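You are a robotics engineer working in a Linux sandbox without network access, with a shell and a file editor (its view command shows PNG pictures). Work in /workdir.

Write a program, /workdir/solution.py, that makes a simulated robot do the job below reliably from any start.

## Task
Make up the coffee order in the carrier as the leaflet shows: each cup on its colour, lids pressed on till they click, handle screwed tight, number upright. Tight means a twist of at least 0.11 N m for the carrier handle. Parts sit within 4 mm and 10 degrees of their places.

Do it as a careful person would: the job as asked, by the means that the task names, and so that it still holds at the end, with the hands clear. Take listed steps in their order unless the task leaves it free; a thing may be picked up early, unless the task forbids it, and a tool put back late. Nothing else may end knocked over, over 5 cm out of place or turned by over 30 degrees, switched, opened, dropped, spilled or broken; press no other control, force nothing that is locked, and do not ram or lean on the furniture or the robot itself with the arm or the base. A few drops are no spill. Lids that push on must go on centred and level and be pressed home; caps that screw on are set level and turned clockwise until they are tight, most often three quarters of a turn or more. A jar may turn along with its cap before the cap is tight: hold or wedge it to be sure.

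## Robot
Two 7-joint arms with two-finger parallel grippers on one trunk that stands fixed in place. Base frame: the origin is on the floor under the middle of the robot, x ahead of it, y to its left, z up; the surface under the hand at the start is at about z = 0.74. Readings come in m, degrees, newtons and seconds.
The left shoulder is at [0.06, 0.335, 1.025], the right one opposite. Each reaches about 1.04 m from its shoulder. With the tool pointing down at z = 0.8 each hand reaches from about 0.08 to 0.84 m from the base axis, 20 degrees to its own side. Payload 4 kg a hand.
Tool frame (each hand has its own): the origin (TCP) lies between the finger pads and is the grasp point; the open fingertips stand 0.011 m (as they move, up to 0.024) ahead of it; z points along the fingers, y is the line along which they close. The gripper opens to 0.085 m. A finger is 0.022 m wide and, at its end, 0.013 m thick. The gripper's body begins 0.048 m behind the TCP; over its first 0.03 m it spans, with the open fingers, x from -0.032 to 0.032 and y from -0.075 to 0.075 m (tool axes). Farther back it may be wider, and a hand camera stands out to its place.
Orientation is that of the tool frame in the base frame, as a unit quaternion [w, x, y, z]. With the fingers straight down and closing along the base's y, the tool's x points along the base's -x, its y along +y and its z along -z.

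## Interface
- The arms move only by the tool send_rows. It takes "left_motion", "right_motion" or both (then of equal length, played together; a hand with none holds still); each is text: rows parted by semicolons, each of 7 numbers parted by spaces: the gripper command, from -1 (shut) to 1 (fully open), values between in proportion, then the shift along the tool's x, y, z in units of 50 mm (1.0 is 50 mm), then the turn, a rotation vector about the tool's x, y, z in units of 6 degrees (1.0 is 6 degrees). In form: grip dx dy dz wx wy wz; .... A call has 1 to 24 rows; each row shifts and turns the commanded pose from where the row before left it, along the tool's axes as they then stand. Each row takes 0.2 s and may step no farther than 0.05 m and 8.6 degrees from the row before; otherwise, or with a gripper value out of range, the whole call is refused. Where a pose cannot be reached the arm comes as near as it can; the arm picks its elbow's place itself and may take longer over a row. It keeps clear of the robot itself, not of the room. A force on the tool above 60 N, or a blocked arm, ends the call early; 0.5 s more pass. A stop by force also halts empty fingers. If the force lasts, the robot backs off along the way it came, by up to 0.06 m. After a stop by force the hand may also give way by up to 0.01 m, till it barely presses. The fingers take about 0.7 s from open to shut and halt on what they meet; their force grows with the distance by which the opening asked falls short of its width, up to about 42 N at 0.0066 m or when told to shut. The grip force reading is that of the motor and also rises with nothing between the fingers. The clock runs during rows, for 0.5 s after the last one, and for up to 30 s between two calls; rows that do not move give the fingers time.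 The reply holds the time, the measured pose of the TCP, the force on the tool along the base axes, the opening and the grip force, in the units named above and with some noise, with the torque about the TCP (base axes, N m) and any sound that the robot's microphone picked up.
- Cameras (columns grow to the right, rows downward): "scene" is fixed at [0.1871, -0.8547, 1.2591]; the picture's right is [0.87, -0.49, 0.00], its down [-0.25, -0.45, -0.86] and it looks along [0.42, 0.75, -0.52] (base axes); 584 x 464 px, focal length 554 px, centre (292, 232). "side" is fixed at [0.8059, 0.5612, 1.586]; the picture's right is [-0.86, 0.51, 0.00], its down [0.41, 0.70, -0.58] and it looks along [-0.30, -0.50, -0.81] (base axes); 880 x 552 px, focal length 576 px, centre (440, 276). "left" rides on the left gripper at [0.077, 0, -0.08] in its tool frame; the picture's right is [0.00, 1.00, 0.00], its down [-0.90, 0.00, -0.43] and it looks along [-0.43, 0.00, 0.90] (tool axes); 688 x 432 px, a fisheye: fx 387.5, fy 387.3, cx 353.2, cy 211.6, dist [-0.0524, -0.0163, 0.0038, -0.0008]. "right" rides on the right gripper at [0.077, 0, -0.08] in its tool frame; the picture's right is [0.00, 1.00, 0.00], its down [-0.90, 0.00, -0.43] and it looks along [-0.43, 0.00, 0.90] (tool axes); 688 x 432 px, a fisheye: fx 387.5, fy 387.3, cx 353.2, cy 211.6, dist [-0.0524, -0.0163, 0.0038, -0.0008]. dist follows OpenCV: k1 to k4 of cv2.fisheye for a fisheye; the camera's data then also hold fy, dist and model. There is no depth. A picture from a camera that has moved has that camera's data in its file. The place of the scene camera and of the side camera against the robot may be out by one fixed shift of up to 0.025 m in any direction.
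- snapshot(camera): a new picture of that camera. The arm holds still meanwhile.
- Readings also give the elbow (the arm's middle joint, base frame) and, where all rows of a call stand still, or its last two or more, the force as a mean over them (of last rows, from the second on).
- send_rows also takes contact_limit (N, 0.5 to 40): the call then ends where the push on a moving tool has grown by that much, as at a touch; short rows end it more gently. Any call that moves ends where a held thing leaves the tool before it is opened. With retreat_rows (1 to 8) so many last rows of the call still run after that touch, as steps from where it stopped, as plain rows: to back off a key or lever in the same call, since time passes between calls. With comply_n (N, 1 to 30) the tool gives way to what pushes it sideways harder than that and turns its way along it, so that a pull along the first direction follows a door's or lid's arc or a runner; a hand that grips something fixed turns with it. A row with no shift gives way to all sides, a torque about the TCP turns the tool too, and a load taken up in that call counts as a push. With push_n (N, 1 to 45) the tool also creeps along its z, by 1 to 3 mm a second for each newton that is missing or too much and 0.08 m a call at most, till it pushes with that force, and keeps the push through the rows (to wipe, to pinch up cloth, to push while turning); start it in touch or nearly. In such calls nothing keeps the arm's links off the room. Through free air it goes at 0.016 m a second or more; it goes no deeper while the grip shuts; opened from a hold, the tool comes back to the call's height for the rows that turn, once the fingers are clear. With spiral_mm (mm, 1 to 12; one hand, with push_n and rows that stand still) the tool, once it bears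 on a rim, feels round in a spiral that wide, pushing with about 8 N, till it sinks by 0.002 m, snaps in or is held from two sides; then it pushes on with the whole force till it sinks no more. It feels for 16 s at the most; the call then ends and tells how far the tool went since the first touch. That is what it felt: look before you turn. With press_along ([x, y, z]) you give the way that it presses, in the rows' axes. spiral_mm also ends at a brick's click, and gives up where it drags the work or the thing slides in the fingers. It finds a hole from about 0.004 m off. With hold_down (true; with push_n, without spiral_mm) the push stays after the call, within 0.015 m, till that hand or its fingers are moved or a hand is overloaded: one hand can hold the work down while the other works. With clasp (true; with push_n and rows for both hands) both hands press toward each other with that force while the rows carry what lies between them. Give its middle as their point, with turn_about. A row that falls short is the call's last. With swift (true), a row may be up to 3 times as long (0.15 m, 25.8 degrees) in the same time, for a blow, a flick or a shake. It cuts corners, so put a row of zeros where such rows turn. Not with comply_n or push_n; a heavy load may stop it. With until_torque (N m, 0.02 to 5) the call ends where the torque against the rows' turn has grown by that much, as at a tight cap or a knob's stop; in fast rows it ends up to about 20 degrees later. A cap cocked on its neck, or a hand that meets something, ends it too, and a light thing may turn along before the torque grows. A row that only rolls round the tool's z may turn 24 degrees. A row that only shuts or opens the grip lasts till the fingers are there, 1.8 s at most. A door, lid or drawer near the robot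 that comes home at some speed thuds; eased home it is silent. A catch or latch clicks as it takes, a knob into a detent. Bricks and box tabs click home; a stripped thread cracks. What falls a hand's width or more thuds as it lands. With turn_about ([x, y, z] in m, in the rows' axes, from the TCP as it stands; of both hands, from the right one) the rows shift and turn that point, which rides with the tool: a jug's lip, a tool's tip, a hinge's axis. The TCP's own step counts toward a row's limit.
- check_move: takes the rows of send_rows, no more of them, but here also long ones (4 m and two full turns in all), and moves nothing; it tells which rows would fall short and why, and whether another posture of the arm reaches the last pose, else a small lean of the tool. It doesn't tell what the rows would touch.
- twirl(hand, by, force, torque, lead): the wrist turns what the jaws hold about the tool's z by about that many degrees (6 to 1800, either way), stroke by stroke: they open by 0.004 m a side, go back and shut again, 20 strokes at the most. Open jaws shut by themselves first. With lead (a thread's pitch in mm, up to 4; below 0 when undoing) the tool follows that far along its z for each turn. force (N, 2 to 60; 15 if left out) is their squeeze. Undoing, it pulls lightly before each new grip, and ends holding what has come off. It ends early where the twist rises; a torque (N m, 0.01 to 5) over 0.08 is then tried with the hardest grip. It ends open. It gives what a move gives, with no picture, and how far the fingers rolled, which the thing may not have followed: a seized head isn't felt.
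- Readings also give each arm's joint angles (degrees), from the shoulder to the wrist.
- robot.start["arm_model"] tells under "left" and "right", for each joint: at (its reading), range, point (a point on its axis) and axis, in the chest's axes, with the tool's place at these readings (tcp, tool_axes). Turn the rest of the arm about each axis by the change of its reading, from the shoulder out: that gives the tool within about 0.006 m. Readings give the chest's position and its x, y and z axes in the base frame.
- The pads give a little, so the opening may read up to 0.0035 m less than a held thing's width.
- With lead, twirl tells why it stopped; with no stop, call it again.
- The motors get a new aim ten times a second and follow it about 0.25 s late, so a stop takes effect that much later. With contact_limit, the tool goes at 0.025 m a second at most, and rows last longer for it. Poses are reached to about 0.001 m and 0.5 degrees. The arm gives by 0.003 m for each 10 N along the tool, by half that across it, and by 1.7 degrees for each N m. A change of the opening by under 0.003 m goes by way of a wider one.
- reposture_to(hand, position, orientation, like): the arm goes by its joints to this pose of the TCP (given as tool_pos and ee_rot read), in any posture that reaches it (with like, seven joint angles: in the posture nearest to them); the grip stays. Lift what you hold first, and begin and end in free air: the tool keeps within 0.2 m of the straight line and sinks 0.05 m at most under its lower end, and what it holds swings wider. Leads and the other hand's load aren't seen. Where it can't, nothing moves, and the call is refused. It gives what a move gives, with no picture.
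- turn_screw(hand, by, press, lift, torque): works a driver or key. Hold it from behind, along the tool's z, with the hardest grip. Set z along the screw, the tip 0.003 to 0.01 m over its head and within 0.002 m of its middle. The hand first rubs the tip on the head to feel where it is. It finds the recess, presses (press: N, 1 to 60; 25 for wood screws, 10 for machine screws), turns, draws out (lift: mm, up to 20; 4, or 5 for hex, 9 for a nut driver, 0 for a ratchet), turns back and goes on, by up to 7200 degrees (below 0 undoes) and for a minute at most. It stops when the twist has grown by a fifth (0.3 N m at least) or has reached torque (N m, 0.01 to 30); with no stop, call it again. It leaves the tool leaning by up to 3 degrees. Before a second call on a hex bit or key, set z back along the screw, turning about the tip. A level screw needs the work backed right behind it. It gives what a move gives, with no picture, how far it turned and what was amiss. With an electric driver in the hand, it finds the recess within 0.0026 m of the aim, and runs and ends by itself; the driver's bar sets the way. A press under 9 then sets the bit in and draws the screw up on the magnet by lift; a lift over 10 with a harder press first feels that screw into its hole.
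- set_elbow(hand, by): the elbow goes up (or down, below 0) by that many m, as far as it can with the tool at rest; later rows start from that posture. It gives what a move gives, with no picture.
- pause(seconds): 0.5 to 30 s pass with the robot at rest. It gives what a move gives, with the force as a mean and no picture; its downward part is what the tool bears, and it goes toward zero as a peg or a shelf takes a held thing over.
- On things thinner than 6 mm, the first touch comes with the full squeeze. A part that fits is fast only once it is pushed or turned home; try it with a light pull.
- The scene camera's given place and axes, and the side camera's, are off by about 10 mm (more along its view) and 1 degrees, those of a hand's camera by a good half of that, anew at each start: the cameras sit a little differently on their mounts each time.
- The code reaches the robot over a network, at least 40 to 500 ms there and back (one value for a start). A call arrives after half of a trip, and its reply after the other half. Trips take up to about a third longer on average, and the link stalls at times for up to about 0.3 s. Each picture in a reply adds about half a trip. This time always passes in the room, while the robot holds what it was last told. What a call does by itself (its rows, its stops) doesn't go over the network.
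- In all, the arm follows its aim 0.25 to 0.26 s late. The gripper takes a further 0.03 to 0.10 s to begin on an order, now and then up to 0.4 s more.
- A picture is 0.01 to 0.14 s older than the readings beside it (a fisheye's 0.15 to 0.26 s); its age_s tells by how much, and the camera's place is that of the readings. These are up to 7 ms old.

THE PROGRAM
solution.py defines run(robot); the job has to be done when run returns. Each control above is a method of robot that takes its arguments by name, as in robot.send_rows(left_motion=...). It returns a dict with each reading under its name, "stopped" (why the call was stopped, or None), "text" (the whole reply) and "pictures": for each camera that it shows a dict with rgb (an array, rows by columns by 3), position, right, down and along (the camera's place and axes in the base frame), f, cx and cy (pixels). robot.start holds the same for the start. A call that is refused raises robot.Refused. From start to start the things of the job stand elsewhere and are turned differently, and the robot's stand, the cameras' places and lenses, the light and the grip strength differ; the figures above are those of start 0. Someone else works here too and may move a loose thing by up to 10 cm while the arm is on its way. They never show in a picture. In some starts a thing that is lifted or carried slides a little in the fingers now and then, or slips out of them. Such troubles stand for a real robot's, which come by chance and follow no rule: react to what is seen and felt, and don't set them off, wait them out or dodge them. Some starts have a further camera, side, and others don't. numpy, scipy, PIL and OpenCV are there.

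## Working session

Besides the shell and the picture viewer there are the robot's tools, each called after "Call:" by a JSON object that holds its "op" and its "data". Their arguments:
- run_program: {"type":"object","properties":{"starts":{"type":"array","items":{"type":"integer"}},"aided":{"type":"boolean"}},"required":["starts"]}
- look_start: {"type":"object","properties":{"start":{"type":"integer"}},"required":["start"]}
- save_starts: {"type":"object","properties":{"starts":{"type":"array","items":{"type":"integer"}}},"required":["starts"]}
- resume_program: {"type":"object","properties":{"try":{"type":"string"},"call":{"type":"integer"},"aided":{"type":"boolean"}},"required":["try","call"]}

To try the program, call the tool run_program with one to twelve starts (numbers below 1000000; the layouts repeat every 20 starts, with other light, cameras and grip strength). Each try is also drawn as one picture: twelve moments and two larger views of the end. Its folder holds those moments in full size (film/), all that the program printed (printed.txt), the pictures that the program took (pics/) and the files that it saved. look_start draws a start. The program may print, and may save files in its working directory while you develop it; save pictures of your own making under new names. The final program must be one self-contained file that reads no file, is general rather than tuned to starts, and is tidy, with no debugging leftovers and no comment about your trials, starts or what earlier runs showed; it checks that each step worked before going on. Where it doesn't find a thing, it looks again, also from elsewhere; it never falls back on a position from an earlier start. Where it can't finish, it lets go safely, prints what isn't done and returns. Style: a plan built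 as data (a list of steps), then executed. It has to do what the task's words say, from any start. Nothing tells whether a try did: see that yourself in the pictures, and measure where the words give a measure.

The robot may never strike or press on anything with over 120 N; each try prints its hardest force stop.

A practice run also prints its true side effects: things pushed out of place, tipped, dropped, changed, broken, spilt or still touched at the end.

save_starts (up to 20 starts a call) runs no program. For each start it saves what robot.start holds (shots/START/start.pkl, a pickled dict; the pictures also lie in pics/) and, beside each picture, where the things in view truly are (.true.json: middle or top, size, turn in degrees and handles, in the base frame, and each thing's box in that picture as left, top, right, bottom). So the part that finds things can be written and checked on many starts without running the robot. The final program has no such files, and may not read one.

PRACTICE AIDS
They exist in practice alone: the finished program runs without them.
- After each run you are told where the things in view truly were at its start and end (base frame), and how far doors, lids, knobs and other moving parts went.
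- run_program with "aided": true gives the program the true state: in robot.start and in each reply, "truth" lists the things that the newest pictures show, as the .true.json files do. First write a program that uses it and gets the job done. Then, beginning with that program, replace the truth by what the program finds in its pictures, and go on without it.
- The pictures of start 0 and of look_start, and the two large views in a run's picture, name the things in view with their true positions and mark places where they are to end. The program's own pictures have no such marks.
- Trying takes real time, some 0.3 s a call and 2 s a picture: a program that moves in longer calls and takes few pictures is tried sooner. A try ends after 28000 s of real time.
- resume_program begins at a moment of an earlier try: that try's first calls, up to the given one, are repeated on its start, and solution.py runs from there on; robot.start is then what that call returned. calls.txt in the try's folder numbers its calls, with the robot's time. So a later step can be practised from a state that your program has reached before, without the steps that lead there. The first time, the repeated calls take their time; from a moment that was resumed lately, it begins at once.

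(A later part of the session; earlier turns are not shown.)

```bash
cd /workdir; cat src/c_see.py
```

```text
# ---------------------------------------------------------------- pictures

CONTRAST = np.float32([[0.33, 1.0, 0.6], [0.33, -1.0, 0.6], [0.33, 0.0, -1.2]])     # brightness and two hues
FAINT_EDGE = 2.0
SHADE = np.float32([[0, 1, 0], [1, -1, -1], [0, 0, 1]])     # logs of green, red by green and blue by green
TABLE, WHITE, BLACK, BROWN, COFFEE, ORANGE, RED, GREEN, BLUE, YELLOW = (1 << i for i in range(10))
COLOURS = {"red": RED, "green": GREEN, "blue": BLUE, "yellow": YELLOW}

# Each paint against the table: its lightness and the range of that, its tint and the range of that.
PAINTS = (
    (TABLE, -0.03, 0.2, (0.0, 0.0), 0.03), (WHITE, 0.03, 0.28, (-0.04, 0.14), 0.05),
    (WHITE, 0.05, 0.2, (-0.15, 0.3), 0.08), (BLACK, -1.05, 0.35, (-0.06, 0.19), 0.07),
    (BROWN, -0.5, 0.3, (0.18, -0.11), 0.06), (COFFEE, -1.5, 0.35, (0.2, -0.05), 0.12),
    (ORANGE, -0.5, 0.4, (0.43, -0.42), 0.13), (ORANGE, -0.25, 0.2, (0.32, -0.15), 0.08),
    (RED, -1.1, 0.5, (0.78, 0.04), 0.16), (GREEN, -0.75, 0.4, (-0.44, -0.18), 0.14),
    (BLUE, -0.95, 0.45, (-0.34, 0.55), 0.12), (YELLOW, -0.4, 0.4, (0.16, -0.75), 0.17))


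def sample(image, pixels):
    """The image between its pixels; zero outside it."""
    flat = np.float32(pixels).reshape(-1, 2)
    padded = np.resize(flat, (len(flat) // 512 + 1, 512, 2))
    values = cv2.remap(image, padded, None, cv2.INTER_LINEAR).reshape(-1, *image.shape[2:])
    return values[:len(flat)].reshape(pixels.shape[:-1] + image.shape[2:])


class View:
    """A picture of a hand camera, with what is needed to look things up in it."""

    def __init__(self, picture, arm, arms):
        self.arm = arm
        self.rgb = np.float32(picture["rgb"])
        axes = np.transpose([picture["right"], picture["down"], picture["along"]])
        self.stated = frame(picture["position"], Rotation.from_matrix(axes).as_rotvec(degrees=True))
        self.focus, self.centre = np.array([picture["f"], picture["fy"]]), np.array([picture["cx"], picture["cy"]])
        self.distortion = [*picture["dist"][::-1], 1.0]
        self.clear = self.free_of_hands(arms)
        contrast = cv2.GaussianBlur(self.rgb, (0, 0), 0.9) @ CONTRAST
        self.slope = np.dstack(np.gradient(contrast, axis=(1, 0)))
        dx, dy = self.slope[..., :3], self.slope[..., 3:]
        self.grain = np.dstack([(dx * dx - dy * dy).sum(-1), 2 * (dx * dy).sum(-1)]) \
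            / ((self.slope ** 2).sum(-1, keepdims=True) + FAINT_EDGE ** 2 * 4)

    @property
    def pose(self):
        return self.stated @ self.arm.mount

    @property
    def eye(self):
        return self.pose[:3, 3]

    def pixels(self, points):
        pose = self.pose
        local = (points - pose[:3, 3]) @ pose[:3, :3]
        radius = np.hypot(local[..., 0], local[..., 1]) + 1e-9
        angle = np.minimum(np.arctan2(radius, local[..., 2]), 1.4)
        return self.centre + self.focus * local[..., :2] * (angle * np.polyval(self.distortion, angle ** 2) / radius)[..., None]

    @property
    def shade(self):
        return np.log(cv2.GaussianBlur(self.rgb, (0, 0), 1.0) + 4) @ SHADE

    @cached_property
    def paints(self):
        """For each pixel, the flag of its paint; none where a hand is in the way."""
        shade = self.shade
        beige = shade[(self.clear > 0) & (np.abs(shade - self.arm.table_shade) < (0.8, 0.05, 0.05)).all(-1)]
        if len(beige) < 50:
            return np.zeros(self.clear.shape, np.uint16)
        shade -= np.median(beige, 0)
        distances = [((shade[..., 0] - light) / light_range) ** 2 + ((shade[..., 1:] - tint) ** 2).sum(-1) / tint_range ** 2
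                     + 2 * np.log(light_range * tint_range ** 2) for _, light, light_range, tint, tint_range in PAINTS]
        return np.uint16([paint for paint, *_ in PAINTS])[np.argmin(distances, 0)] * (self.clear > 0)

    def paint_at(self, points):
        columns, rows = np.moveaxis(np.int32(self.pixels(points) + 0.5), -1, 0)
        return self.paints[rows.clip(0, self.paints.shape[0] - 1), columns.clip(0, self.paints.shape[1] - 1)]

    def free_of_hands(self, arms):
        clear = np.zeros(self.rgb.shape[:2], np.uint8)
        cv2.circle(clear, np.int32(self.centre).tolist(), int(0.95 * self.focus[0]), 1, -1)
        for arm in arms:
            for piece in hand_pieces(arm.width, 0.008)[:8 if arm is self.arm else None]:
                points = apply(arm.pose, piece)
                points = points[unit(points - self.eye) @ self.pose[:3, 2] > 0.35]
                if len(points) > 2 and np.linalg.norm(points - self.eye, axis=1).min() > 0.05:
                    cv2.fillConvexPoly(clear, cv2.convexHull(np.int32(self.pixels(points))), 0)
        across = 9 if self.arm.calibrated else 41
        disc = cv2.getStructuringElement(cv2.MORPH_ELLIPSE, (across, across))
        return np.float32(cv2.erode(clear, disc) & np.pad(np.ones(np.subtract(clear.shape, 8), np.uint8), 4))


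def table_shade(views):
    """The table's shade in these views of one camera: that of most of the area in front of the robot."""
    points = block((0.36, 0.8), (-0.55, 0.55), (TABLE_Z, TABLE_Z), 0.01)
    return np.median(np.vstack([sample(view.shade, view.pixels(points))[sample(view.clear, view.pixels(points)) > 0.99]
                                for view in views]), 0)


def entry(eye, points, thing, margin):
    """The share of the way to each point at which the sight line enters the grown thing; inf if it misses."""
    shares = np.full(len(points), np.inf)
    local = apply(inverse(thing.pose), np.vstack([eye, points]))
    middle, radius = BOUNDS[thing.kind]
    if (np.linalg.norm(np.cross(unit(local[1:] - local[0]), middle - local[0]), axis=1) < radius + margin).any():
        for faces in FACES[thing.kind]:
            outside = local @ faces[:, :3].T + faces[:, 3] - margin
            closing = outside[:1] - outside[1:]
            share = outside[:1] / np.where(closing == 0, 1e-12, closing)
            enters, leaves = np.where(closing >= 0, share, 0).max(1), np.where(closing < 0, share, np.inf).min(1)
            shares = np.where(enters < leaves, np.minimum(shares, enters), shares)
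    return shares


def facing(eye, thing, margin):
    """Scattered points on the side of the grown thing that faces the eye."""
    rays = thing.middle - eye + BOUNDS[thing.kind][1] * np.random.default_rng(0).uniform(-1, 1, (4000, 3))
    shares = entry(eye, eye + rays, thing, margin)
    return (eye + shares[:, None] * rays)[np.isfinite(shares)]


def hidden(eye, points, things):
    """Whether any of the things stands in front of each point."""
    near = 1 - 0.006 / np.linalg.norm(points - eye, axis=1)
    return np.any([near < 0] + [entry(eye, points, thing, 0.002) < near for thing in things], 0)


# ---------------------------------------------------------------- fitting things to their edges

class Edges(NamedTuple):
    """Points on the edges of things that a view shows."""
    view: View
    points: np.ndarray      # in the base frame, before the things are moved
    normals: np.ndarray     # across each edge in the picture
    found: np.ndarray = None


def contour(piece, eye, spacing):
    """Evenly spaced points round a convex piece as it is seen from the eye, and their tangents."""
    towards = unit(piece.mean(0) - eye)
    flat = (piece - eye) / ((piece - eye) @ towards).clip(0.01)[:, None] @ np.linalg.svd(towards[None])[2][1:].T
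    loop = piece[cv2.convexHull(np.float32(flat), returnPoints=False)[:, 0]]
    sides = np.roll(loop, -1, 0) - loop
    ends = np.cumsum(np.linalg.norm(sides, axis=1))
    along = np.arange(0, ends[-1], spacing)
    i = np.searchsorted(ends, along)
    return loop[i] + sides[i] - unit(sides[i]) * (ends[i] - along)[:, None], unit(sides[i])


def edges_of(group, motion, view, others):
    """The edges that the view would show of the group after this motion."""
    eye, kept = apply(inverse(motion), view.eye), []
    for thing in group:
        spacing = 5 * np.linalg.norm(eye - thing.middle) / view.focus[0]
        for pieces, reach in ((OUTLINES[thing.kind], np.inf), (LINES.get(thing.kind), 1.0)):
            if pieces:
                points, tangents = map(np.vstack, zip(*(contour(apply(thing.pose, piece), eye, spacing) for piece in pieces)))
                shown = sample(view.clear, view.pixels(apply(motion, points))) > 0.5
                shown[shown] = entry(eye, points[shown], thing, -0.0003) >= reach
                shown[shown] = ~hidden(eye, points[shown], [other for other in group if other is not thing])
                shown[shown] = ~hidden(view.eye, apply(motion, points[shown]), others)
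                kept.append((points[shown], tangents[shown]))
    points, tangents = map(np.vstack, zip(*kept))
    ahead = view.pixels(apply(motion, points + 1e-4 * tangents)) - view.pixels(apply(motion, points))
    return Edges(view, points, unit(ahead)[:, ::-1] * (1, -1))


def traced(edges, motion, within):
    """The edges with the nearest step in colour across each, where there is one within so many pixels."""
    offsets = np.arange(-within - 0.25, within + 0.26, 0.25)
    pixels, normals = edges.view.pixels(apply(motion, edges.points)), edges.normals[:, None]
    across = pixels[:, None] + offsets[:, None] * normals
    slope = sum(sample(edges.view.slope, across + aside * normals[..., ::-1] * (1, -1)) for aside in (-1.5, 0, 1.5)) / 3
    steep = np.linalg.norm(slope[..., :3] * normals[..., :1] + slope[..., 3:] * normals[..., 1:], axis=-1)
    along = np.linalg.norm(slope[..., :3] * normals[..., 1:] - slope[..., 3:] * normals[..., :1], axis=-1)
    inner = steep[:, 1:-1]
    peaks = (inner > steep[:, :-2]) & (inner >= steep[:, 2:]) & (inner > np.maximum(FAINT_EDGE, 1.6 * along[:, 1:-1]))
    best = (peaks * np.sqrt(inner) * np.exp(-(offsets[1:-1] / within) ** 2)).argmax(1)
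    kept = peaks.any(1)
    return Edges(edges.view, edges.points[kept], edges.normals[kept], across[np.arange(len(best)), best + 1][kept])


def misses(matched, motion):
    """By how many pixels each traced edge lies off the moved things."""
    return np.concatenate([((view.pixels(apply(motion, points)) - found) * normals).sum(1)
                           for view, points, normals, found in matched])


def adjusted(errors, values, scale=0.6):
    """Parameters, each in units of its own uncertainty, that make the pixel errors small."""
    for _ in range(6):
        now = errors(values)
        slopes = np.array([errors(values + step) - now for step in np.eye(len(values)) / 1000]) * 1000
        weighted = slopes / (1 + (now / scale) ** 2) / 4
        values = values - np.linalg.solve(weighted @ slopes.T + np.eye(len(values)), weighted @ now + values)
    return values


class Fit(NamedTuple):
    support: float      # the share of the edges that the pictures bear out
    motion: np.ndarray

    def move(self, group):
        for thing in group:
            thing.pose = self.motion @ thing.pose


def fit(group, views, others, freedom, axes=None, tries=3):
    """The motion that lays the group on its edges. It may shift and turn by about the freedom, in these axes."""
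    axes = frame(group[0].middle) if axes is None else axes
    basis = np.diag(freedom)[np.flatnonzero(freedom)]
    others = [other for other in others if other not in group]
    chance = np.random.default_rng(0)

    def motion(values):
        return axes @ frame(*np.split(values @ basis, 2)) @ inverse(axes)

    def seen(values):
        return [edges for edges in (edges_of(group, motion(values), view, others) for view in views) if len(edges.points)]

    def scattered(values, spread, count):
        """Values round these, in the order of how well they lay the edges along the grain of the pictures."""
        trials = np.vstack([0 * values, spread * chance.normal(size=(count, len(basis)))])
        scores = -0.004 * ((values + trials) ** 2).sum(1)
        every, nudged = seen(values), np.array([motion(values + step) for step in np.eye(len(basis) + 1)[:, 1:] / 100])
        for view, points, normals, _ in every:
            points, normals = (array[::1 + len(array) // 120] for array in (points, normals))
            pixels = view.pixels(apply(nudged, points))
            moves = (pixels[1:] - pixels[0]) * 100
            blur = np.clip(0.12 * spread * np.abs((moves * normals).sum(-1)).mean(1).sum(), 0.5, 3)
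            grain = sample(cv2.GaussianBlur(view.grain, (0, 0), blur), pixels[0] + np.tensordot(trials, moves, 1))
            wanted = np.stack([normals[:, 0] ** 2 - normals[:, 1] ** 2, 2 * normals.prod(1)], 1)
            scores += (grain * wanted).sum((1, 2)) / max(len(points), 30) / len(every)
        return values + trials[np.argsort(-scores)]

    def refined(values):
        for spread in (0.35, 0.12):
            values = scattered(values, spread, 300)[0]
        for within in (3.0, 2.0):
            every = seen(values)
            if not every:
                return -1.0, Fit(0.0, np.eye(4))
            matched = [traced(edges, motion(values), within) for edges in every]
            values = adjusted(lambda v: misses(matched, motion(v)), values)
        support = np.exp(-misses(matched, motion(values)) ** 2 / 3).sum() / (sum(len(edges.points) for edges in every) + 8)
        return support - 0.004 * values @ values, Fit(float(support), motion(values))

    starts = []
    for values in scattered(np.zeros(len(basis)), 1.0, 400 * len(basis))[:100]:
        if len(starts) < tries and all(np.linalg.norm(values - start) > 0.7 for start in starts):
            starts.append(values)
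    return max(map(refined, starts), key=lambda result: result[0])[1]


def slippage(thing, gripped, view, axes):
    """The thing's motion in the fingers since the hand's view of it just gripped.

    It is sought as a shift along x, a slide down z and a turn round y of these axes.
    """
    points = facing(view.eye, thing, 0.0005)
    if thing.kind == "cup":
        points = points[np.linalg.norm(apply(inverse(thing.pose), points) - (0, 0, 0.062), axis=1) > 0.0275]
    points = points[sample(gripped.clear, view.pixels(points)) > 0.5][:800]
    best = np.zeros(3)
    for blur, ticks in ((1.5, (range(-6, 7), range(23), range(-12, 13, 3))), (0.5, [np.linspace(-1.2, 1.2, 9)] * 3)):
        trials = best + np.array(list(product(*ticks)))
        motions = axes @ np.array([frame((x / 1000, 0, -z / 1000), (0, turn, 0)) for x, z, turn in trials]) @ inverse(axes)
        then = sample(cv2.GaussianBlur(gripped.grain, (0, 0), blur), view.pixels(points))
        grain = cv2.GaussianBlur(view.grain, (0, 0), blur) * view.clear[..., None]
        now = np.vstack([sample(grain, view.pixels(apply(some, points))) for some in np.array_split(motions, 9)])
        agreement = (then * now).sum((1, 2)) / np.sqrt((then ** 2).sum() * (now ** 2).sum((1, 2)) + 1)
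        shift, slide, turn = trials.T
        i = np.argmax(agreement - 0.03 * np.log((1 + (shift / (1 + 0.2 * slide)) ** 2) * (1 + turn ** 2 / 2)) - 0.001 * abs(slide))
        best = trials[i]
    return motions[i]


def calibrate(arm, views, carrier, others):
    """Set the camera's place on its mount from views of the carrier; gives the carrier's fit."""
    motions = [fit([carrier], [view], others, (0.008, 0.008, 0.012, 0, 0, 2)).motion for view in views]
    axes, values = frame(carrier.middle), np.zeros(10)

    def adopt(values):
        arm.mount = frame((0.006, 0.006, 0.012) * values[:3], 0.7 * values[3:6])
        return axes @ upright(*(0.02, 0.02, 0.01, 5) * values[6:]) @ inverse(axes)

    for within, scale in ((3.0, 8.0), (3.0, 2.0), (2.0, 0.6), (2.0, 0.6)):
        every = [edges_of([carrier], motion, view, others) for view, motion in zip(views, motions)]
        matched = [traced(edges, motion, within) for edges, motion in zip(every, motions)]
        values = adjusted(lambda v: misses(matched, adopt(v)), values, scale)
        motions = [adopt(values)] * len(views)
    return Fit(float((np.abs(misses(matched, motions[0])) < 1.2).sum() / sum(len(edges.points) for edges in every)), motions[0])


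# ---------------------------------------------------------------- searching by paint

COATS = {"lid": BLACK, "milk": WHITE, "handle": WHITE, "tag": WHITE | BLACK, "biscuit": ORANGE, "caddy": BROWN, "carrier": BROWN,
         "cup": WHITE | BLACK | COFFEE}
SLEEVES = RED | GREEN | BLUE | YELLOW


def pivot_of(thing):
    """The middle of the thing's bulkiest piece."""
    return max(thing.pieces(), key=lambda piece: ConvexHull(piece).volume).mean(0)


def signature(group):
    """Sets of points on top of the group and round it, each with the paints that it should show."""
    base, pivot, chance = group[0], pivot_of(group[0]), np.random.default_rng(0)
    if base.kind == "leaflet":
        foot, lean = np.linspace((-0.2, 0, 0), (0.2, 0, 0), 21), np.array([0, 0.63, 1])
        side = np.linspace(0.01 * lean, 0.08 * lean, 4)
        sets = [(np.vstack([0.02 * lean, foot + 0.008 * lean, side + foot[0], side + foot[-1]]), WHITE),
                (foot - (0, 0.012, 0), ~WHITE), (side + (-0.23, -0.02, 0), ~WHITE), (side + (0.23, -0.02, 0), ~WHITE)]
        return [(apply(base.pose, points), paints) for points, paints in sets]
    if base.kind == "cup":
        mouth, coffee = (np.vstack([(0, 0, z), circle(0.02, z, count=14), circle(0.01, z, count=7)]) for z in (0.052, 0.042))
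        sets = [(mouth, COATS["cup"]), (coffee, COFFEE | SLEEVES), (circle(0.038, 0.061, count=24), TABLE | SLEEVES)]
        return [(apply(base.pose, points), paints) for points, paints in sets]
    above, reach = pivot + (0, 0, 50), 2 * BOUNDS[base.kind][1]
    plan = pivot + np.vstack([(0, 0), chance.uniform(-reach, reach, (6000, 2))]) @ np.eye(2, 3)
    tops = np.array([entry(above, plan, thing, -0.001) for thing in group])
    on = np.isfinite(tops.min(0))
    points = above + tops.min(0)[on, None] * (plan[on] - above)
    paints = np.array([COATS[thing.kind] for thing in group])[tops.argmin(0)[on]]
    if base.kind == "carrier":
        local = apply(inverse(base.pose), points)
        for colour, well in WELLS.items():
            off = np.where(paints == BROWN, np.linalg.norm(local[:, :2] - well, axis=1), 1)
            points[off < 0.013, 2] -= 0.016
            paints = np.where(off < 0.013, COLOURS[colour], np.where(off < 0.036, 0, paints))
    wide = entry(above, plan, base, 0.013)
    beside = np.isfinite(wide) & ~np.isfinite(entry(above, plan, base, 0.007))
    around = above + wide[beside, None] * (plan[beside] - above)
    around[:, 2] = np.median(points[:, 2]) if len(group) == 1 and base.kind in ROUND and not base.lying else pivot[2]
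    return [(points[paints == paint][:24], paint) for paint in dict.fromkeys(paints.tolist()) if paint] + [
        (around[:24], TABLE if COATS[base.kind] == BROWN else TABLE | BROWN)]


def showing(views, points, paints):
    """For each row of points, the share of them that show one of these paints."""
    seen = np.array([view.paint_at(points) for view in views])
    return ((seen & np.uint16(paints & 0xFFFF)) > 0).sum((0, -1)) / ((seen > 0).sum((0, -1)) + 0.3 * points.shape[-2])


def candidates(group, views, area, yaws):
    """Motions that bring the group to places in the area where the paints suggest it, best first."""
    sets = signature(group)
    pivot = sets[0][0][0] * (1, 1, 0)
    stride = max(0.005, BOUNDS[group[0].kind][1] / 20)
    places = np.stack(np.meshgrid(*(np.arange(*span, stride) for span in area), [0]), -1).reshape(-1, 3)
    height = sets[0][0][0, 2]
    places = places[showing(views, places[:, None] + np.vstack([(0, 0, height), circle(0.011, height, count=5)]), sets[0][1]) > 0.2]
    likeness, least = np.ones((len(yaws), len(places))), 0.06 / len(sets)
    for row, yaw in zip(likeness, yaws):
        for points, paints in sets:
            alive = row > least
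            row[alive] *= showing(views, places[alive, None] + apply(upright(0, 0, 0, yaw), points - pivot), paints)
    best = likeness.max(0)
    while best.max(initial=0) > least:
        i = best.argmax()
        yield float(best[i]) ** (2 / len(sets)), upright(*places[i], yaws[likeness[:, i].argmax()]) @ frame(-pivot)
        best[np.linalg.norm(places - places[i], axis=1) < 0.018] = 0


def presence(thing, view, others):
    """The share of the thing's visible side that shows its paint; 1 if too little of it is in view to doubt it."""
    points = facing(view.eye, thing, -0.001)
    seen = view.paint_at(points)
    seen = seen[(seen > 0) & ~hidden(view.eye, points, [other for other in others if other is not thing])]
    paints = COATS[thing.kind] | SLEEVES * (thing.kind == "cup")
    return float(((seen & paints) > 0).mean()) if len(seen) > 0.4 * len(points) else 1.0


def printed_end_up(tag, views):
    """Whether the half of a lying tag that is taken for its upper one is the darker, printed one."""
    halves = np.array([apply(tag.pose, block((-0.02, 0.02), (0, 0), span, 0.002)) for span in ((0.033, 0.057), (0.003, 0.027))])
    upper, lower = sum(sample(view.shade, view.pixels(halves))[..., 0].mean(1) for view in views)
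    return upper < lower


def colour_votes(cup, views):
    """How much of each colour the views show on the cup's wall."""
    wall = apply(cup.pose, np.vstack([circle(0.0222 + 0.13 * z, z, count=24) for z in (0.01, 0.02, 0.03, 0.04)]))
    seen = np.concatenate([view.paint_at(wall[entry(view.eye, wall, cup, 0.0) > 1]) for view in views])
    return [int((seen == paint).sum()) for paint in COLOURS.values()]
```

```bash
cd /workdir; cat src/d_arm.py src/e_grip.py
```

```text
# ---------------------------------------------------------------- the arms

UPPER_ARM, FOREARM, WRIST_TO_TCP = 0.4208, 0.3145, 0.3095
EASY_POSTURE = [-25.0, 25.0, -30.0, 80.0, 12.0, 70.0, 0.0]
ROW_SHIFT, ROW_TURN = 0.05, 6.0
HOVER = 0.17            # a hand this far over the table passes everything but the leaflet
WAYPOINT_STEP = 0.01
SLIDE = 0.014           # room for a carried thing to slide down in the fingers


def between(start, goal, stride, swing):
    """Poses on the straight way to the goal, no more than the stride and the swing apart."""
    turn = turn_between(start, goal)
    count = int(np.ceil(max(gap(start, goal) / stride, np.linalg.norm(turn) / swing, 1)))
    return [shifted(start @ frame(turn=turn * share), (goal[:3, 3] - start[:3, 3]) * share)
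            for share in np.arange(1, count + 1) / count]


def poses_at(waypoints):
    """Tool poses for waypoints, which are rows of x, y, z, heading and pitch."""
    return tool_pose(waypoints[:, :3], waypoints[:, 3], waypoints[:, 4])


def along_line(corners, lengths, shares):
    """The points at these shares of the line through the corners, whose parts have these lengths."""
    marks = np.r_[0, np.cumsum(lengths + 1e-9)]
    return np.transpose([np.interp(shares * marks[-1], marks, column) for column in corners.T])


def crossings(ends, spacing):
    """Close waypoints between two ends: the straight way, and detours by the points of a grid."""
    direct, ticks = np.linalg.norm(ends[1, :2] - ends[0, :2]), np.arange(-0.3, 0.31, spacing)
    for offset in product(ticks, ticks):
        corners = np.array([ends[0, :2], ends[:, :2].mean(0) + offset, ends[1, :2]])
        lengths = np.linalg.norm(np.diff(corners, axis=0), axis=1)
        if lengths.sum() < direct + 0.3:
            count = int(max(lengths.sum() / WAYPOINT_STEP, np.ptp(ends[:, 3:], axis=0).max() / 4)) + 2
            across = np.linspace(*ends, count)
            across[:, :2] = along_line(corners, lengths, np.linspace(0, 1, count))
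            yield across


def viewpoints(target, distances, headings, pitches):
    """Tool poses whose camera looks straight at the target from these distances."""
    poses, angle = tool_pose((0, 0, 0), headings, pitches), np.radians(CAMERA_PITCH)
    sights = CAMERA_PLACE + distances[:, None] * (-np.sin(angle), 0, np.cos(angle))
    return shifted(poses, target - (poses[:, :3, :3] @ sights[..., None])[..., 0])


class Link:
    """The robot and its newest readings."""

    def __init__(self, robot):
        self.robot = robot
        self.readings = dict(robot.start)

    def call(self, control, **arguments):
        try:
            reply = getattr(self.robot, control)(**arguments)
        except self.robot.Refused as refusal:
            raise Trouble(f"the robot refused a call: {refusal}")
        self.readings.update(reply)
        return reply


class Arm:
    def __init__(self, link, side):
        self.link, self.side = link, side
        model = link.robot.start["arm_model"][side]
        self.shoulder = np.array(link.readings["chest position"]) + model["point"][1]
        self.roll_sign = -np.sign(np.dot(model["axis"][6], model["tool_axes"][2]))
        self.outward = 1 if side == "left" else -1
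        self.opening = FULL_OPENING
        self.mount = np.eye(4)  # the camera's true pose in its stated one
        self.calibrated = False
        self.table_shade = None     # in its camera's pictures
        self.load = None        # the thing in the fingers
        self.hold = None        # its pose in the tool frame

    def reading(self, name):
        return self.link.readings[f"{self.side}_{name}"]

    @property
    def width(self):
        return self.reading("gripper_width")

    @property
    def holding(self):
        return self.width > self.opening + 0.0015

    @property
    def pose(self):
        w, x, y, z = self.reading("ee_rot")
        return frame(self.reading("tool_pos"), Rotation.from_quat([x, y, z, w]).as_rotvec(degrees=True))

    @property
    def roll(self):
        return self.roll_sign * self.reading("joint angles")[6]

    @property
    def tangled(self):
        """Whether the shoulder is wound up or flipped over, or the elbow is turned far inward."""
        swing, lean, twist = self.reading("joint angles")[:3]
        return abs(swing) > 110 or lean < 0 or twist > 50

    def azimuth(self, poses):
        away = poses[..., :2, 3] - self.shoulder[:2]
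        return np.degrees(np.arctan2(away[..., 1], away[..., 0]))

    def posture(self, poses):
        """For each tool pose, the degrees that the joints have to spare and the wrist's roll."""
        ahead, across = poses[:, None, :3, 2], poses[:, None, :3, 1]
        span = poses[:, None, :3, 3] - WRIST_TO_TCP * ahead - self.shoulder
        length = np.linalg.norm(span, axis=-1, keepdims=True)
        bend = (length[..., 0] ** 2 - UPPER_ARM ** 2 - FOREARM ** 2) / (2 * UPPER_ARM * FOREARM)
        elbow_angle = np.degrees(np.arccos(bend.clip(-1, 1))) - 500 * (bend - 1).clip(0)
        along = unit(span)
        sideways = unit(np.cross(along, [0, 0, 1.0]))
        swivel = np.arange(-40, 41, 10)
        out = (np.cos(np.radians(swivel))[:, None] * np.cross(sideways, along)
               + np.sin(np.radians(swivel))[:, None] * sideways)
        foot = ((length ** 2 + UPPER_ARM ** 2 - FOREARM ** 2) / (2 * length)).clip(0, UPPER_ARM)
        forearm = unit(span - foot * along - np.sqrt(UPPER_ARM ** 2 - foot ** 2) * out)
        wrist_angle = np.degrees(np.arccos((forearm * ahead).sum(-1).clip(-1, 1)))
        hinge = unit(np.cross(forearm, ahead))
        roll = np.degrees(np.arctan2((np.cross(hinge, across) * ahead).sum(-1), -(hinge * across).sum(-1)))
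        wrist_twist = np.degrees(np.arccos((hinge * np.cross(out, along)).sum(-1).clip(-1, 1)))
        shoulder_angle = np.degrees(np.arccos(along[..., 2]) - np.arccos(foot[..., 0] / UPPER_ARM))
        spare = np.minimum.reduce(np.broadcast_arrays(
            shoulder_angle + 2, elbow_angle - 12, 140 - elbow_angle, wrist_angle - 12, 113 - wrist_angle,
            170 - np.abs(roll), 110 - wrist_twist)) - 0.25 * np.abs(swivel)
        best = np.arange(len(poses)), spare.argmax(1)
        return spare[best], roll[best]

    def winding(self, pose, roll):
        """The pose's heading, counted through so that the wrist need not pass its stop."""
        nearby = self.azimuth(pose) + roll
        return float(nearby + wrap(heading_of(pose) - nearby))

    def least_heights(self, across, relief):
        """For each waypoint, how high the tool must be for the hand and its load to clear everything."""
        poses = at_height(poses_at(across), 0)
        points = apply(poses, np.vstack(hand_pieces(self.opening, 0.02)))
        if self.load:
            points = np.hstack([points, apply(up(poses, -SLIDE) @ self.hold, np.vstack(SHAPES[self.load.kind]))])
        off_end = np.min([np.linalg.norm((across - end) * (1, 1, 0, 0.002, 0.002), axis=1) for end in across[[0, -1]]], 0)
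        margins = np.select([off_end < 0.012, off_end < 0.03], [0.002, 0.008], 0.018)
        tops = np.array([relief.under(row, margin) + 0.7 * margin for row, margin in zip(points, margins)])
        return (np.maximum(tops, relief.table_z + 0.004) - points[..., 2]).max(1)

    def routes(self, goal, relief, floor):
        """Clear ways to the goal, each as legs that go up, across and down; short ones, and with a load low ones, first."""
        ends = np.array([[*pose[:3, 3], self.winding(pose, roll), pitch_of(pose)]
                         for pose, roll in ((self.pose, self.roll), (goal, self.posture(goal[None])[1][0]))])
        found = []
        for across in crossings(ends, 0.05 if self.load else 0.1):
            if self.load and not relief.surrounds(across[:, :2], ends[:, :2]):
                continue
            least = self.least_heights(across, relief)
            least[[0, -1]] = np.maximum(least[[0, -1]], ends[:, 2])
            if not self.load:
                least = np.maximum(least, across[:, 2])
            apart = np.abs(np.subtract.outer(*[np.arange(len(across))] * 2))
            heights = (least - WAYPOINT_STEP * (apart - 1).clip(0)).max(1)
            for lift in (0, 0.06, 0.12):
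                way = np.vstack([ends[0], across, ends[1]])
                way[1:-1, 2] = np.maximum(heights, max(floor, ends[:, 2].min()) + lift)
                excess = (way[1:, 2] + way[:-1, 2]) / 2 - ends[:, 2].min()
                found.append((np.linalg.norm(np.diff(way[:, :3], axis=0), axis=1) @ (1 + bool(self.load) * excess / 0.02), way))
        for _, way in sorted(found, key=lambda item: item[0]):
            spare = self.posture(poses_at(way))[0]
            if spare.min() > min(0, spare[0], spare[-1]) - 3:
                yield way[:2], way[1:-1], way[-2:]

    def row(self, shift=(0, 0, 0), turn=(0, 0, 0)):
        numbers = [2 * self.opening / FULL_OPENING - 1, *np.divide(shift, ROW_SHIFT), *np.divide(turn, ROW_TURN)]
        return " ".join(f"{number:.5f}" for number in numbers)

    def rows(self, poses):
        """The rows that take the tool from where it is through these poses."""
        chain = [self.pose]
        for pose in poses:
            chain += between(chain[-1], pose, 0.049, 8.4)
        return [self.row((inverse(a) @ b)[:3, 3], turn_between(a, b)) for a, b in zip(chain, chain[1:])]

    def send(self, rows, **options):
        """Play the rows; the reply is that of the last call, or of the one that was stopped."""
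        for i in range(0, len(rows), 24):
            reply = self.link.call("send_rows", **{f"{self.side}_motion": "; ".join(rows[i:i + 24])}, **options)
            if reply["stopped"]:
                break
        return reply

    def steps(self, leg):
        """The leg cut into poses a row apart; with a load they are short, and shorter still at both ends."""
        change = np.diff(leg, axis=0)
        sizes = np.maximum(np.linalg.norm(change[:, :3], axis=1) / (0.025 if self.load else 0.046),
                           np.linalg.norm(change[:, 3:], axis=1) / 7.8)
        if sizes.sum() < 0.02:
            return []
        weights = np.ones(int(np.ceil(sizes.sum())))
        if self.load:
            weights = np.r_[0.5, weights[1:], 0.5]
        return list(poses_at(along_line(leg, sizes, np.cumsum(weights) / weights.sum())))

    def can_follow(self, poses, last):
        every = int(np.ceil(len(poses) / 22))
        chain = [self.pose, *poses[every - 1:-1:every], poses[-1], last]
        rows = "; ".join(self.row((inverse(a) @ b)[:3, 3], turn_between(a, b)) for a, b in zip(chain, chain[1:]))
        return "short" not in self.link.call("check_move", **{f"{self.side}_motion": rows})["text"]

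    def travel(self, goal, relief, floor=0.0, depth=0.0):
        """Go over and round whatever is in the way to a goal from which the tool can sink by the depth; whether it went."""
        for legs in islice(self.routes(goal, relief, floor), 8):
            poses = [pose for leg in legs for pose in self.steps(leg)] or [goal]
            if self.can_follow(poses, shifted(goal, (0, 0, -depth))):
                stopped = self.send(self.rows(poses) + [self.row()] * 2)["stopped"]
                if stopped or gap(self.pose, goal) > 0.01 or np.linalg.norm(turn_between(self.pose, goal)) > 4:
                    raise Trouble(f"the {self.side} hand did not arrive: {stopped}")
                return True
        return False

    def untangle(self, goal):
        """Rise to the goal's height and go there by the joints, into an easy posture."""
        self.straight(at_height(self.pose, max(self.pose[2, 3], goal[2, 3])))
        x, y, z, w = Rotation.from_matrix(goal[:3, :3]).as_quat().tolist()
        self.link.call("reposture_to", hand=self.side, position=goal[:3, 3].tolist(), orientation=[w, x, y, z],
                       like=EASY_POSTURE)

    def straight(self, goal, stride=0.03, rest=0, **options):
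        """A short straight move; gives the reply."""
        return self.send(self.rows(between(self.pose, goal, stride, 6)) + [self.row()] * rest, **options)

    def settle(self, goal, tolerance=0.0006):
        """Correct the small errors that a move leaves."""
        for _ in range(3):
            if np.linalg.norm(self.pose[:2, 3] - goal[:2, 3]) < tolerance and gap(self.pose, goal) < 2 * tolerance:
                return
            self.straight(goal)
        if gap(self.pose, goal) > 0.003:
            raise Trouble(f"the {self.side} hand falls short")

    def set_opening(self, opening):
        self.opening = float(np.clip(opening, 0, FULL_OPENING))
        return self.send([self.row()])


# ---------------------------------------------------------------- choosing a grip

class Grip(NamedTuple):
    width: float        # of the thing between the pads
    opening: float      # of the fingers round it
    squeeze: float      # by how much less than the width they are asked to open
    pinch: float        # height over the thing's foot at which the pads meet it
    overlap: float      # how far the fingertips may reach past that


GRIPS = {
    "handle": Grip(0.038, 0.058, 0.008, 0.107, 0.014),
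    "milk": Grip(0.036, 0.048, 0.004, 0.0255, 0.011),
    "cup": Grip(0.060, 0.076, 0.004, 0.061, 0.023),
    "lid": Grip(0.052, 0.072, 0.006, 0.013, 0.0062),
    "biscuit": Grip(0.028, 0.042, 0.004, 0.048, 0.014),
    "tag": Grip(0.050, 0.063, 0.004, 0.048, 0.014),
}
SHAFT_GRIPS = [Grip(0.013, opening, 0.008, pinch, 0.016) for opening, pinch in ((0.048, 0.07), (0.034, 0.05), (0.034, 0.038))]
MILK_FOOT_GRIP = Grip(0.0325, 0.048, 0.004, 0.009, 0.011)
PITCHES = (0, -4, 4, -8, 8, -14, 14, -20, 20, -27, 27, -35, 35)     # of the fingers to the thing's axis
TURNING_PITCHES = (-35, 35, -45, 45, -55, 55, -65, 65, -90, 90, -110, 110, -130, 130)
HEADINGS = np.arange(0, 360, 10.0)


class Transfer(NamedTuple):
    """How one hand takes a thing from where it is to another place."""
    score: float
    arm: Arm
    grip: Grip
    take: np.ndarray    # the tool's pose as it grips
    stance: np.ndarray  # the thing's pose then
    rest: np.ndarray    # and when it has arrived


def grips_for(thing):
    if thing.kind == "milk" and tilt_of(thing.pose) > 135:
        return [MILK_FOOT_GRIP]
    return [GRIPS[thing.kind]] + (SHAFT_GRIPS if thing.kind == "handle" and thing.lying else [])


def spins(kind):
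    """The turns round its axis that leave a thing of this kind the same shape."""
    return np.array([upright(0, 0, 0, yaw) for yaw in (HEADINGS if kind in ROUND else (0, 180))])


def grasp(grip, pitch):
    """The tool's pose in the axes of the thing that it grips."""
    pose = tool_pose((0, 0, grip.pinch), 90, pitch)
    past = (grip.overlap - 0.011 * abs(np.sin(np.radians(pitch)))) / np.cos(np.radians(min(abs(pitch), 65)))
    return shifted(pose, pose[:3, 2] * (np.clip(past, 0.002, 0.009 if abs(pitch) > 35 else 1) - tip_depth(grip.width)))


def merit(arm, poses, room, table_z):
    """How good each pose is to work in and to come down to, -inf where it will not do; and the wrist's roll."""
    spare, roll = arm.posture(poses)
    spare = np.minimum(spare, arm.posture(at_height(poses, table_z + HOVER))[0])
    wound = np.abs(wrap(heading_of(poses) - arm.azimuth(poses)))
    value = 2.2 * np.log(np.maximum(room, 1e-4) / 0.026) + np.minimum(spare, 18) / 6 - np.maximum(wound - 130, 0) / 15
    return np.where((room > 0) & (spare > 0), value, -np.inf), roll


def transfers(arms, thing, rests, relief):
    """The ways to take the thing to any of these poses, best first."""
    tilt, turns, found = tilt_of(thing.pose), spins(thing.kind), []
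    if thing.kind in ROUND and 4 < tilt < 176:
        lean = np.degrees(np.arctan2(thing.pose[2, 1], thing.pose[2, 0]))
        turns = np.array([upright(0, 0, 0, lean + side) for side in (-90, 90)])
    for grip, pitch in product(grips_for(thing), TURNING_PITCHES if tilt > 45 else PITCHES):
        takes, puts = thing.pose @ turns @ grasp(grip, pitch), rests @ grasp(grip, pitch)
        can_take, can_put = ((np.abs(poses[:, 2, 1]) < 0.25) & (np.abs(pitch_of(poses)) < 60) for poses in (takes, puts))
        if not (can_take.any() and can_put.any()):
            continue
        takes = levelled(takes)
        if tilt > 45:
            corner = takes[:, 2, 3] + tip_depth(grip.width) * takes[:, 2, 2] - 0.011 * np.abs(takes[:, 2, 0])
            takes[:, :3, 3] += takes[:, :3, 2] * (np.maximum(relief.table_z + 0.0012 - corner, 0) / takes[:, 2, 2])[:, None]
        take_room = np.where(can_take, relief.room(takes, grip.opening), -1)
        put_room = np.where(can_put, relief.room(puts, GRIPS[thing.kind].opening), -1)
        for arm in arms:
            take_merit, take_roll = merit(arm, takes, take_room, relief.table_z)
            put_merit, put_roll = merit(arm, puts, put_room, relief.table_z)
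            score = (take_merit[:, None] + put_merit - (np.abs(pitch_of(takes))[:, None] + np.abs(pitch_of(puts))) / 18
                     - np.abs(take_roll[:, None] - put_roll) / 150 - np.abs(take_roll - arm.roll)[:, None] / 250
                     + 3 * arm.outward * thing.pose[1, 3])
            if thing.kind not in ROUND and thing.base:
                score -= 8 * (1 - np.eye(*score.shape))     # the side that faced the customer is to face outward
            i, j = np.unravel_index(score.argmax(), score.shape)
            if np.isfinite(score[i, j]):
                found.append(Transfer(float(score[i, j]), arm, grip, takes[i], thing.pose, rests[j] @ inverse(turns[i])))
    return sorted(found, key=lambda transfer: -transfer.score)


def winding_grip(arms, handle, relief, roll):
    """The best upright grip on the handle's knob with a wrist that is wound back by about this roll."""
    grip, found = GRIPS["handle"], []
    for arm in arms:
        less = np.arange(0, 91, 10)
        takes = tool_pose(apply(handle.pose, grasp(grip, 0)[:3, 3]), arm.azimuth(handle.pose) + roll - less)
        score = merit(arm, takes, relief.room(takes, grip.opening), relief.table_z)[0] - less / 10 - 4 * gap(arm.pose, handle.pose)
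        found.append(Transfer(float(score.max()), arm, grip, takes[score.argmax()], handle.pose, handle.pose))
    best = max(found, key=lambda transfer: transfer.score)
    if not np.isfinite(best.score):
        raise Trouble("no hand can grip the handle from above")
    return best


def pinched(hold, grip):
    """A thing's pose in the tool frame once the closing fingers have centred and squared it."""
    axis = unit(hold[:3, 2] * (1, 0, 1))
    squared = frame(turn=np.degrees(np.cross(hold[:3, 2], axis))) @ hold
    squared[:3, 3] = apply(hold, (0, 0, grip.pinch)) * (1, 0, 1) - grip.pinch * axis
    return squared
```

```bash
cd /workdir; cat src/f_scene.py; cat dev/hook.py dev/hook_drop.py
```

```text
# ---------------------------------------------------------------- knowing where things are

PARTS = {"lid": 4, "milk": 2, "handle": 1, "cup": 4}    # those that lie loose on the table, in the order of the search
TILTS = {"handle": (0, 85, 70), "milk": (0, 80, 180), "biscuit": (90, 0), "tag": (90, 0)}    # how they may rest
TABLE_AREA = ((0.18, 1.0), (-0.68, 0.68))
ENOUGH = 0.42           # the support at which a fit is believed
PRESENT = 0.4           # the share of its paint at which a thing is believed to be there


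def resting(kind, tilt, z):
    """A thing of this kind that rests with this tilt on the plane at height z."""
    thing = Thing(kind, frame(turn=(tilt, 0, 0)))
    thing.pose[2, 3] = z - np.vstack(thing.pieces())[:, 2].min()
    return thing


def around(*poses, reach=0.15):
    places = np.array([pose[:2, 3] for pose in poses])
    return np.transpose([places.min(0) - reach, places.max(0) + reach])


def best_views(views, thing, count=4):
    """The views that show the thing largest and nearest to their middles."""
    def worth(view):
        way = thing.middle - view.eye
        shown = sample(view.clear, view.pixels(np.vstack(thing.pieces()))).mean()
        return shown * (unit(way) @ view.pose[:3, 2]) ** 2 / np.linalg.norm(way)
    return sorted(views, key=worth)[-count:]


class Scene:
    """The things on the table, as far as they are known."""

    def __init__(self):
        self.things, self.table_z = [], TABLE_Z

    def all(self, kind):
        return [thing for thing in self.things if thing.kind == kind]

    @property
    def carrier(self):
        return self.all("carrier")[0]

    @property
    def filled(self):
        """For each seat, the part in it."""
        return {thing.seat: thing for thing in self.things if thing.seat}

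    def group(self, base):
        return [base] + [thing for thing in self.things if thing.base is base]

    def relief(self, *without):
        return Relief([thing for thing in self.things if thing not in without], self.table_z)

    def clear_spots(self, thing):
        """Places among the other things with room for this one and a hand, the nearest first."""
        relief = self.relief(thing)
        spots = np.stack(np.meshgrid(*(np.arange(*span, 0.04) for span in around(thing.pose, reach=0.48))), -1).reshape(-1, 2)
        spots = spots[relief.under(spots, BOUNDS[thing.kind][1] + 0.025) == 0]
        spots = [spot for spot in spots if relief.surrounds(spot[None], thing.pose[None, :2, 3])]
        return sorted(spots, key=lambda spot: np.linalg.norm(spot - thing.middle[:2]))

    def sightings(self, group, views, area, count, without=()):
        """Copies of the group at the places where the views bear it out, with their worth, best first."""
        base, found = group[0], []
        others = [thing for thing in self.things if thing not in group and thing not in without]
        relief, lying = Relief(others, self.table_z), base.lying
        if base.kind in ROUND and not lying:
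            yaws, step = [0.0], 0
        else:
            step = 12.0 if base.kind in GRIPS else 4.0
            yaws = np.arange(-150, -29, step) if base.kind == "leaflet" else np.arange(0, 360, step)
        freedom = (0.005, 0.005, 0.003 * lying, 5 * lying, 5 * lying, step / 2)
        enough = ENOUGH if all(view.arm.calibrated for view in views) else ENOUGH / 2
        for likeness, motion in islice(candidates(group, views, area, yaws), 200):
            copies = [replace(thing, pose=motion @ thing.pose) for thing in group]
            spots = np.array([copies[0].pose[:3, 3], copies[0].middle])
            if (relief.under(spots) > spots[:, 2] + (0.008 if lying else 0.003)).any() \
                    or any(np.linalg.norm(copies[0].middle - seen[0].middle) < 0.03 for _, _, seen in found):
                continue
            result = fit(copies, best_views(views, copies[0]), others, freedom, tries=2)
            result.move(copies)
            found.append((likeness * result.support, result.support, copies))
            if len(found) >= count + (3 if sum(support > enough for _, support, _ in found) >= count else 8):
                break
        return sorted(((worth, copies) for worth, support, copies in found if support > enough), key=lambda item: -item[0])

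    def search(self, kind, views, area, count=1, without=()):
        """New things of this kind in whatever way they rest, best first."""
        found, kept = [], []
        for tilt in TILTS.get(kind, (0,)):
            if sum(worth > 0.55 for worth, _ in found) < count:
                found += self.sightings([resting(kind, tilt, self.table_z)], views, area, count, without)
        for worth, (thing,) in sorted(found, key=lambda item: -item[0]):
            if worth > 0.1 and all(np.linalg.norm(thing.middle - other.middle) > 0.03 for other in kept):
                kept.append(thing)
        return kept[:count]

    def take_stock(self, views):
        """Add whatever is still missing; whether everything is known now."""
        if not self.all("caddy"):
            caddy = resting("caddy", 0, self.table_z)
            contents = [Thing(kind, caddy.pose @ upright(x, 0, CADDY_FLOOR)) for kind, x in CADDY_SLOTS]
            for _, (caddy, *contents) in self.sightings([caddy] + contents, views, TABLE_AREA, 1)[:1]:
                self.things += [caddy] + [replace(thing, base=caddy) for thing in contents]
        for kind, count in PARTS.items():
            if len(self.all(kind)) < count:
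                self.things += self.search(kind, views, TABLE_AREA, count - len(self.all(kind)))
        cups = self.all("cup")
        if len(cups) < 4 or not self.all("caddy") or any(len(self.all(kind)) < count for kind, count in PARTS.items()):
            return False
        votes = np.array([colour_votes(cup, views) for cup in cups], float)
        shares = votes / (votes.sum(1, keepdims=True) + 10)
        order = max(permutations(range(4)), key=lambda order: shares[range(4), order].sum())
        for cup, colour in zip(cups, order):
            cup.colour = list(COLOURS)[colour]
        return np.sort(shares[range(4), order])[1] > 0.5

    def track(self, thing, views, spread=0.003):
        """Correct the thing's pose; whether the views show it about where it was thought to be."""
        group, axes = self.group(thing), frame(thing.middle)
        if thing.kind in ("carrier", "caddy"):
            freedom = (spread, spread, 0, 0, 0, 1)
        elif thing.lying:
            freedom = (spread, spread, 0.002, 3, 3, 3)
        elif thing.kind in ROUND:
            freedom = (spread, spread, 0, 0, 0, 0)
        else:
            freedom, axes = (0.0012, 0.0008, 0, 3.5, 1, 1.5), thing.pose
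        result = fit(group, views, self.things, freedom, axes)
        if result.support > ENOUGH:
            result.move(group)
        return result.support > ENOUGH

    def confirm(self, thing, views):
        """Whether a thing still stands as it did. An empty seat has edges like its part's, so some must show their paint."""
        return not thing.lying and self.track(thing, views) and (
            thing.kind not in ("milk", "lid", "biscuit") or presence(thing, views[-1], self.things) > PRESENT)

    def track_held(self, thing, gripped, view, tool, grip):
        """Correct the pose of an upright thing in the fingers; gripped is the hand's view from before the lift."""
        across, axis = tool[:3, 1], thing.pose[:3, 2]
        axes = frame(apply(thing.pose, (0, 0, grip.pinch)))
        axes[:3, :3] = np.transpose([unit(np.cross(across, axis)), unit(np.cross(axis, np.cross(across, axis))), axis])
        thing.pose = slippage(thing, gripped, view, axes) @ thing.pose
        result = fit([thing], [view], self.things, (0.001, 0.0005, 0, 0, 1.5, thing.kind not in ROUND), axes)
        if result.support > ENOUGH:
            result.move([thing])

    def find_again(self, thing, views, area):
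        """Look for a thing that is not where it was; whether it was found."""
        if thing.kind in ("carrier", "caddy"):
            found = [copies for _, copies in self.sightings(self.group(thing), views, area, 1)]
        else:
            found = [[new] for new in self.search(thing.kind, views, area, without=[thing])]
        if found:
            for member, copy in zip(self.group(thing), found[0]):
                member.pose = copy.pose
            thing.base = thing.seat = None
            if thing.kind == "tag" and thing.lying and not printed_end_up(thing, best_views(views, thing, 1)):
                thing.pose = thing.reversed
        return bool(found)

    def strays(self, view, *poses):
        """The loose things near these poses that the view should show and does not."""
        near = [thing for thing in self.things if thing.kind in PARTS and thing.base is None
                and min(gap(thing.pose, at_height(pose, self.table_z)) for pose in poses) < 0.22]
        return [thing for thing in near if presence(thing, view, self.things) < PRESENT and not self.track(thing, [view])]




# ---- development hook (logging only)
import pickle, builtins, time, traceback
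_LOG = open('verbose.txt', 'w'); _SHOTS = []; _S = {}
def _v(*a):
    _LOG.write(' '.join(map(str, a)) + '\n'); _LOG.flush()
def print(*a):
    _v('!!', _S['job'].link.readings['clock'], *a); builtins.print(*a)
def _mm(v): return np.round(np.asarray(v) * 1000, 1)
_KINDS = {'cup carrier': 'carrier', 'carrier handle': 'handle', 'wooden caddy': 'caddy', 'order leaflet': 'leaflet', 'number tag': 'tag', 'wrapped biscuit': 'biscuit', 'milk portion': 'milk', 'espresso lid': 'lid'}
def _err(thing):
    tr = [t for t in _S.get('truth', []) if _KINDS.get(t['name'], 'cup' if 'espresso cup' in t['name'] else '') == thing.kind]
    if not tr: return ''
    t = min(tr, key=lambda t: np.linalg.norm(t['centre'] - thing.middle))
    return f"err {_mm(thing.middle - t['centre'])} tilt {tilt_of(thing.pose):.1f}/{t['tilt']}" + ('' if thing.kind in ROUND else f" yaw {wrap(yaw_of(thing.pose) - t['yaw']):.1f}") + ('' if thing.colour in t['name'] else ' WRONG COLOUR')
def _wrap(cls, name, after=None, before=None):
    f = getattr(cls, name)
    def g(self, *a, **k):
        pre = before(self, *a, **k) if before else None
        r = f(self, *a, **k)
        if after: after(self, r, pre, *a, **k)
        return r
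    setattr(cls, name, g)
def _call(self, r, pre, control, **k):
    if control == 'snapshot':
        _S['truth'] = r.get('truth', []); j = _S['job']; arm = [a for a in j.arms if a.side == k['camera']][0]
        _SHOTS.append(dict(n=len(_SHOTS), clock=self.readings['clock'], side=arm.side, pic=r['pictures'][arm.side], truth=r.get('truth'), tool=arm.pose, width=arm.width, mount=arm.mount, calibrated=arm.calibrated, table_z=j.scene.table_z,
            other=[(a.pose, a.width) for a in j.arms if a is not arm][0], hold=arm.hold if arm.load else None, errand=j.errand and j.scene.things.index(j.errand.thing),
            things=[(t.kind, t.pose.copy(), t.colour, t.base and j.scene.things.index(t.base), t.seat and tuple(t.seat)) for t in j.scene.things]))
        _v('  look', len(_SHOTS) - 1, arm.side, self.readings['clock'], np.round(arm.pose[:3, 3], 3), f'h{heading_of(arm.pose):.0f} p{pitch_of(arm.pose):.0f}', np.int32(arm.reading('joint angles')))
    ex = [l[:90] for l in r['text'].split('\n') if not l.startswith(('left_', 'right_', 'chest', 'clock', 'taken', 'left joints', 'right joints', 'stops so far'))]
    if ex and not (control == 'check_move' and 'short' not in r['text']): _v('    >', control, self.readings['clock'], [e.split('the force on the tool changed')[0] for e in ex])
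_wrap(Link, 'call', _call)
_fit = fit
def fit(*a, **k):
    r = _fit(*a, **k); _S.setdefault('sup', []).append(round(r.support, 2)); return r
def _pre(self, thing, *a, **k): _S['sup'] = []; return thing.middle
def _post(tag): return lambda self, r, pre, thing, *a, **k: _v('    ', tag, thing.name, r, _S['sup'], 'by', _mm(thing.middle - pre), _err(thing))
for _n in ('track', 'track_held', 'find_again'): _wrap(Scene, _n, _post(_n), _pre)
_slide = slippage
def slippage(*a):
    r = _slide(*a); m = inverse(a[3]) @ r @ a[3]; _S['sup'].append(f'slide {np.linalg.norm(m[:3,3])*1000:.1f} x{m[0,3]*1000:.1f} t{tilt_of(m):.1f}'); return r
_cal = calibrate
def calibrate(arm, views, *a):
    r = _cal(arm, views, *a); _v('  calibrated', arm.side, len(views), round(r.support, 2), _mm(arm.mount[:3, 3]), np.round(turn_between(np.eye(4), arm.mount), 2)); return r
_presence = presence
def presence(thing, *a):
    r = _presence(thing, *a)
    if r < 0.3: _v('     presence', thing.name, round(r, 2), _err(thing))
    return r
_wrap(Scene, 'take_stock', lambda self, r, pre, *a: _v('  stock', r, round(self.table_z, 4), ' '.join(f'{t.name}{np.round(t.middle, 3)}' for t in self.things)))
_wrap(Job, 'choose', lambda self, r, pre, *a: r and _v(r.thing.name, '->', r.seat.colour, r.seat.place, r.transfer.arm.side, f'p{pitch_of(r.transfer.take):.0f} score {r.transfer.score:.1f}', self.link.readings['clock']))
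_wrap(Job, 'seize', lambda self, r, pre, arm, *a: _v('    gripped', arm.width, arm.reading('grip_force')))
_wrap(Job, 'detour', lambda self, r, pre, *a: _v('DETOUR', r.thing.name, np.round(r.transfer.rest[:3, 3], 3), f'tilt {tilt_of(r.thing.pose):.0f}>{tilt_of(r.transfer.rest):.0f}', r.transfer.arm.side, f'p{pitch_of(r.transfer.take):.0f} score {r.transfer.score:.1f}'))
_wrap(Job, 'lower', lambda self, r, pre, e, s: _v('    lowered', _mm((e.transfer.arm.pose @ e.transfer.arm.hold - self.pose_in(e.seat))[:3, 3]), self.link.readings['clock']))
_wrap(Job, 'twist', lambda self, r, pre, arm: _v(f'    twist {r:.3f} roll {arm.roll:.0f}', arm.reading('contact_force'), np.round(arm.pose[:3, 3], 4)))
_wrap(Job, '__init__', lambda self, *a: _S.update(job=self))
_run = run
def run(robot):
    try: _run(robot)
    except Exception: _v(traceback.format_exc()); raise
    finally: pickle.dump(_SHOTS, open('log.pkl', 'wb'))

# ---- forced drops, to practise the recovery
_send = Arm.send
def _dropping(self, rows, **options):
    if self.load and _DROP.get(self.load.kind) and len(rows) > 8 and not options and self.holding:
        share = _DROP[self.load.kind].pop(0)
        if share:
            _send(self, rows[:int(len(rows) * abs(share))])
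            if share < 0: _send(self, [self.row(turn=(0, 7, 0))] * 4)
            was = self.opening; self.set_opening(was + 0.016); _send(self, [self.row()] * 2)
            _v('  FORCED DROP', self.load.name, np.round(self.pose[:3, 3], 3)); self.set_opening(was)
            return {"stopped": "forced drop"}
    return _send(self, rows, **options)
Arm.send = _dropping
_carry_out = Job.carry_out
def _go_on(self, step):
    if not _carry_out(self, step):
        print('FAILED', step.title)
        try:
            if self.errand: self.let_go()
        except Trouble: pass
        self.errand = None
    return True
Job.carry_out = _go_on
```

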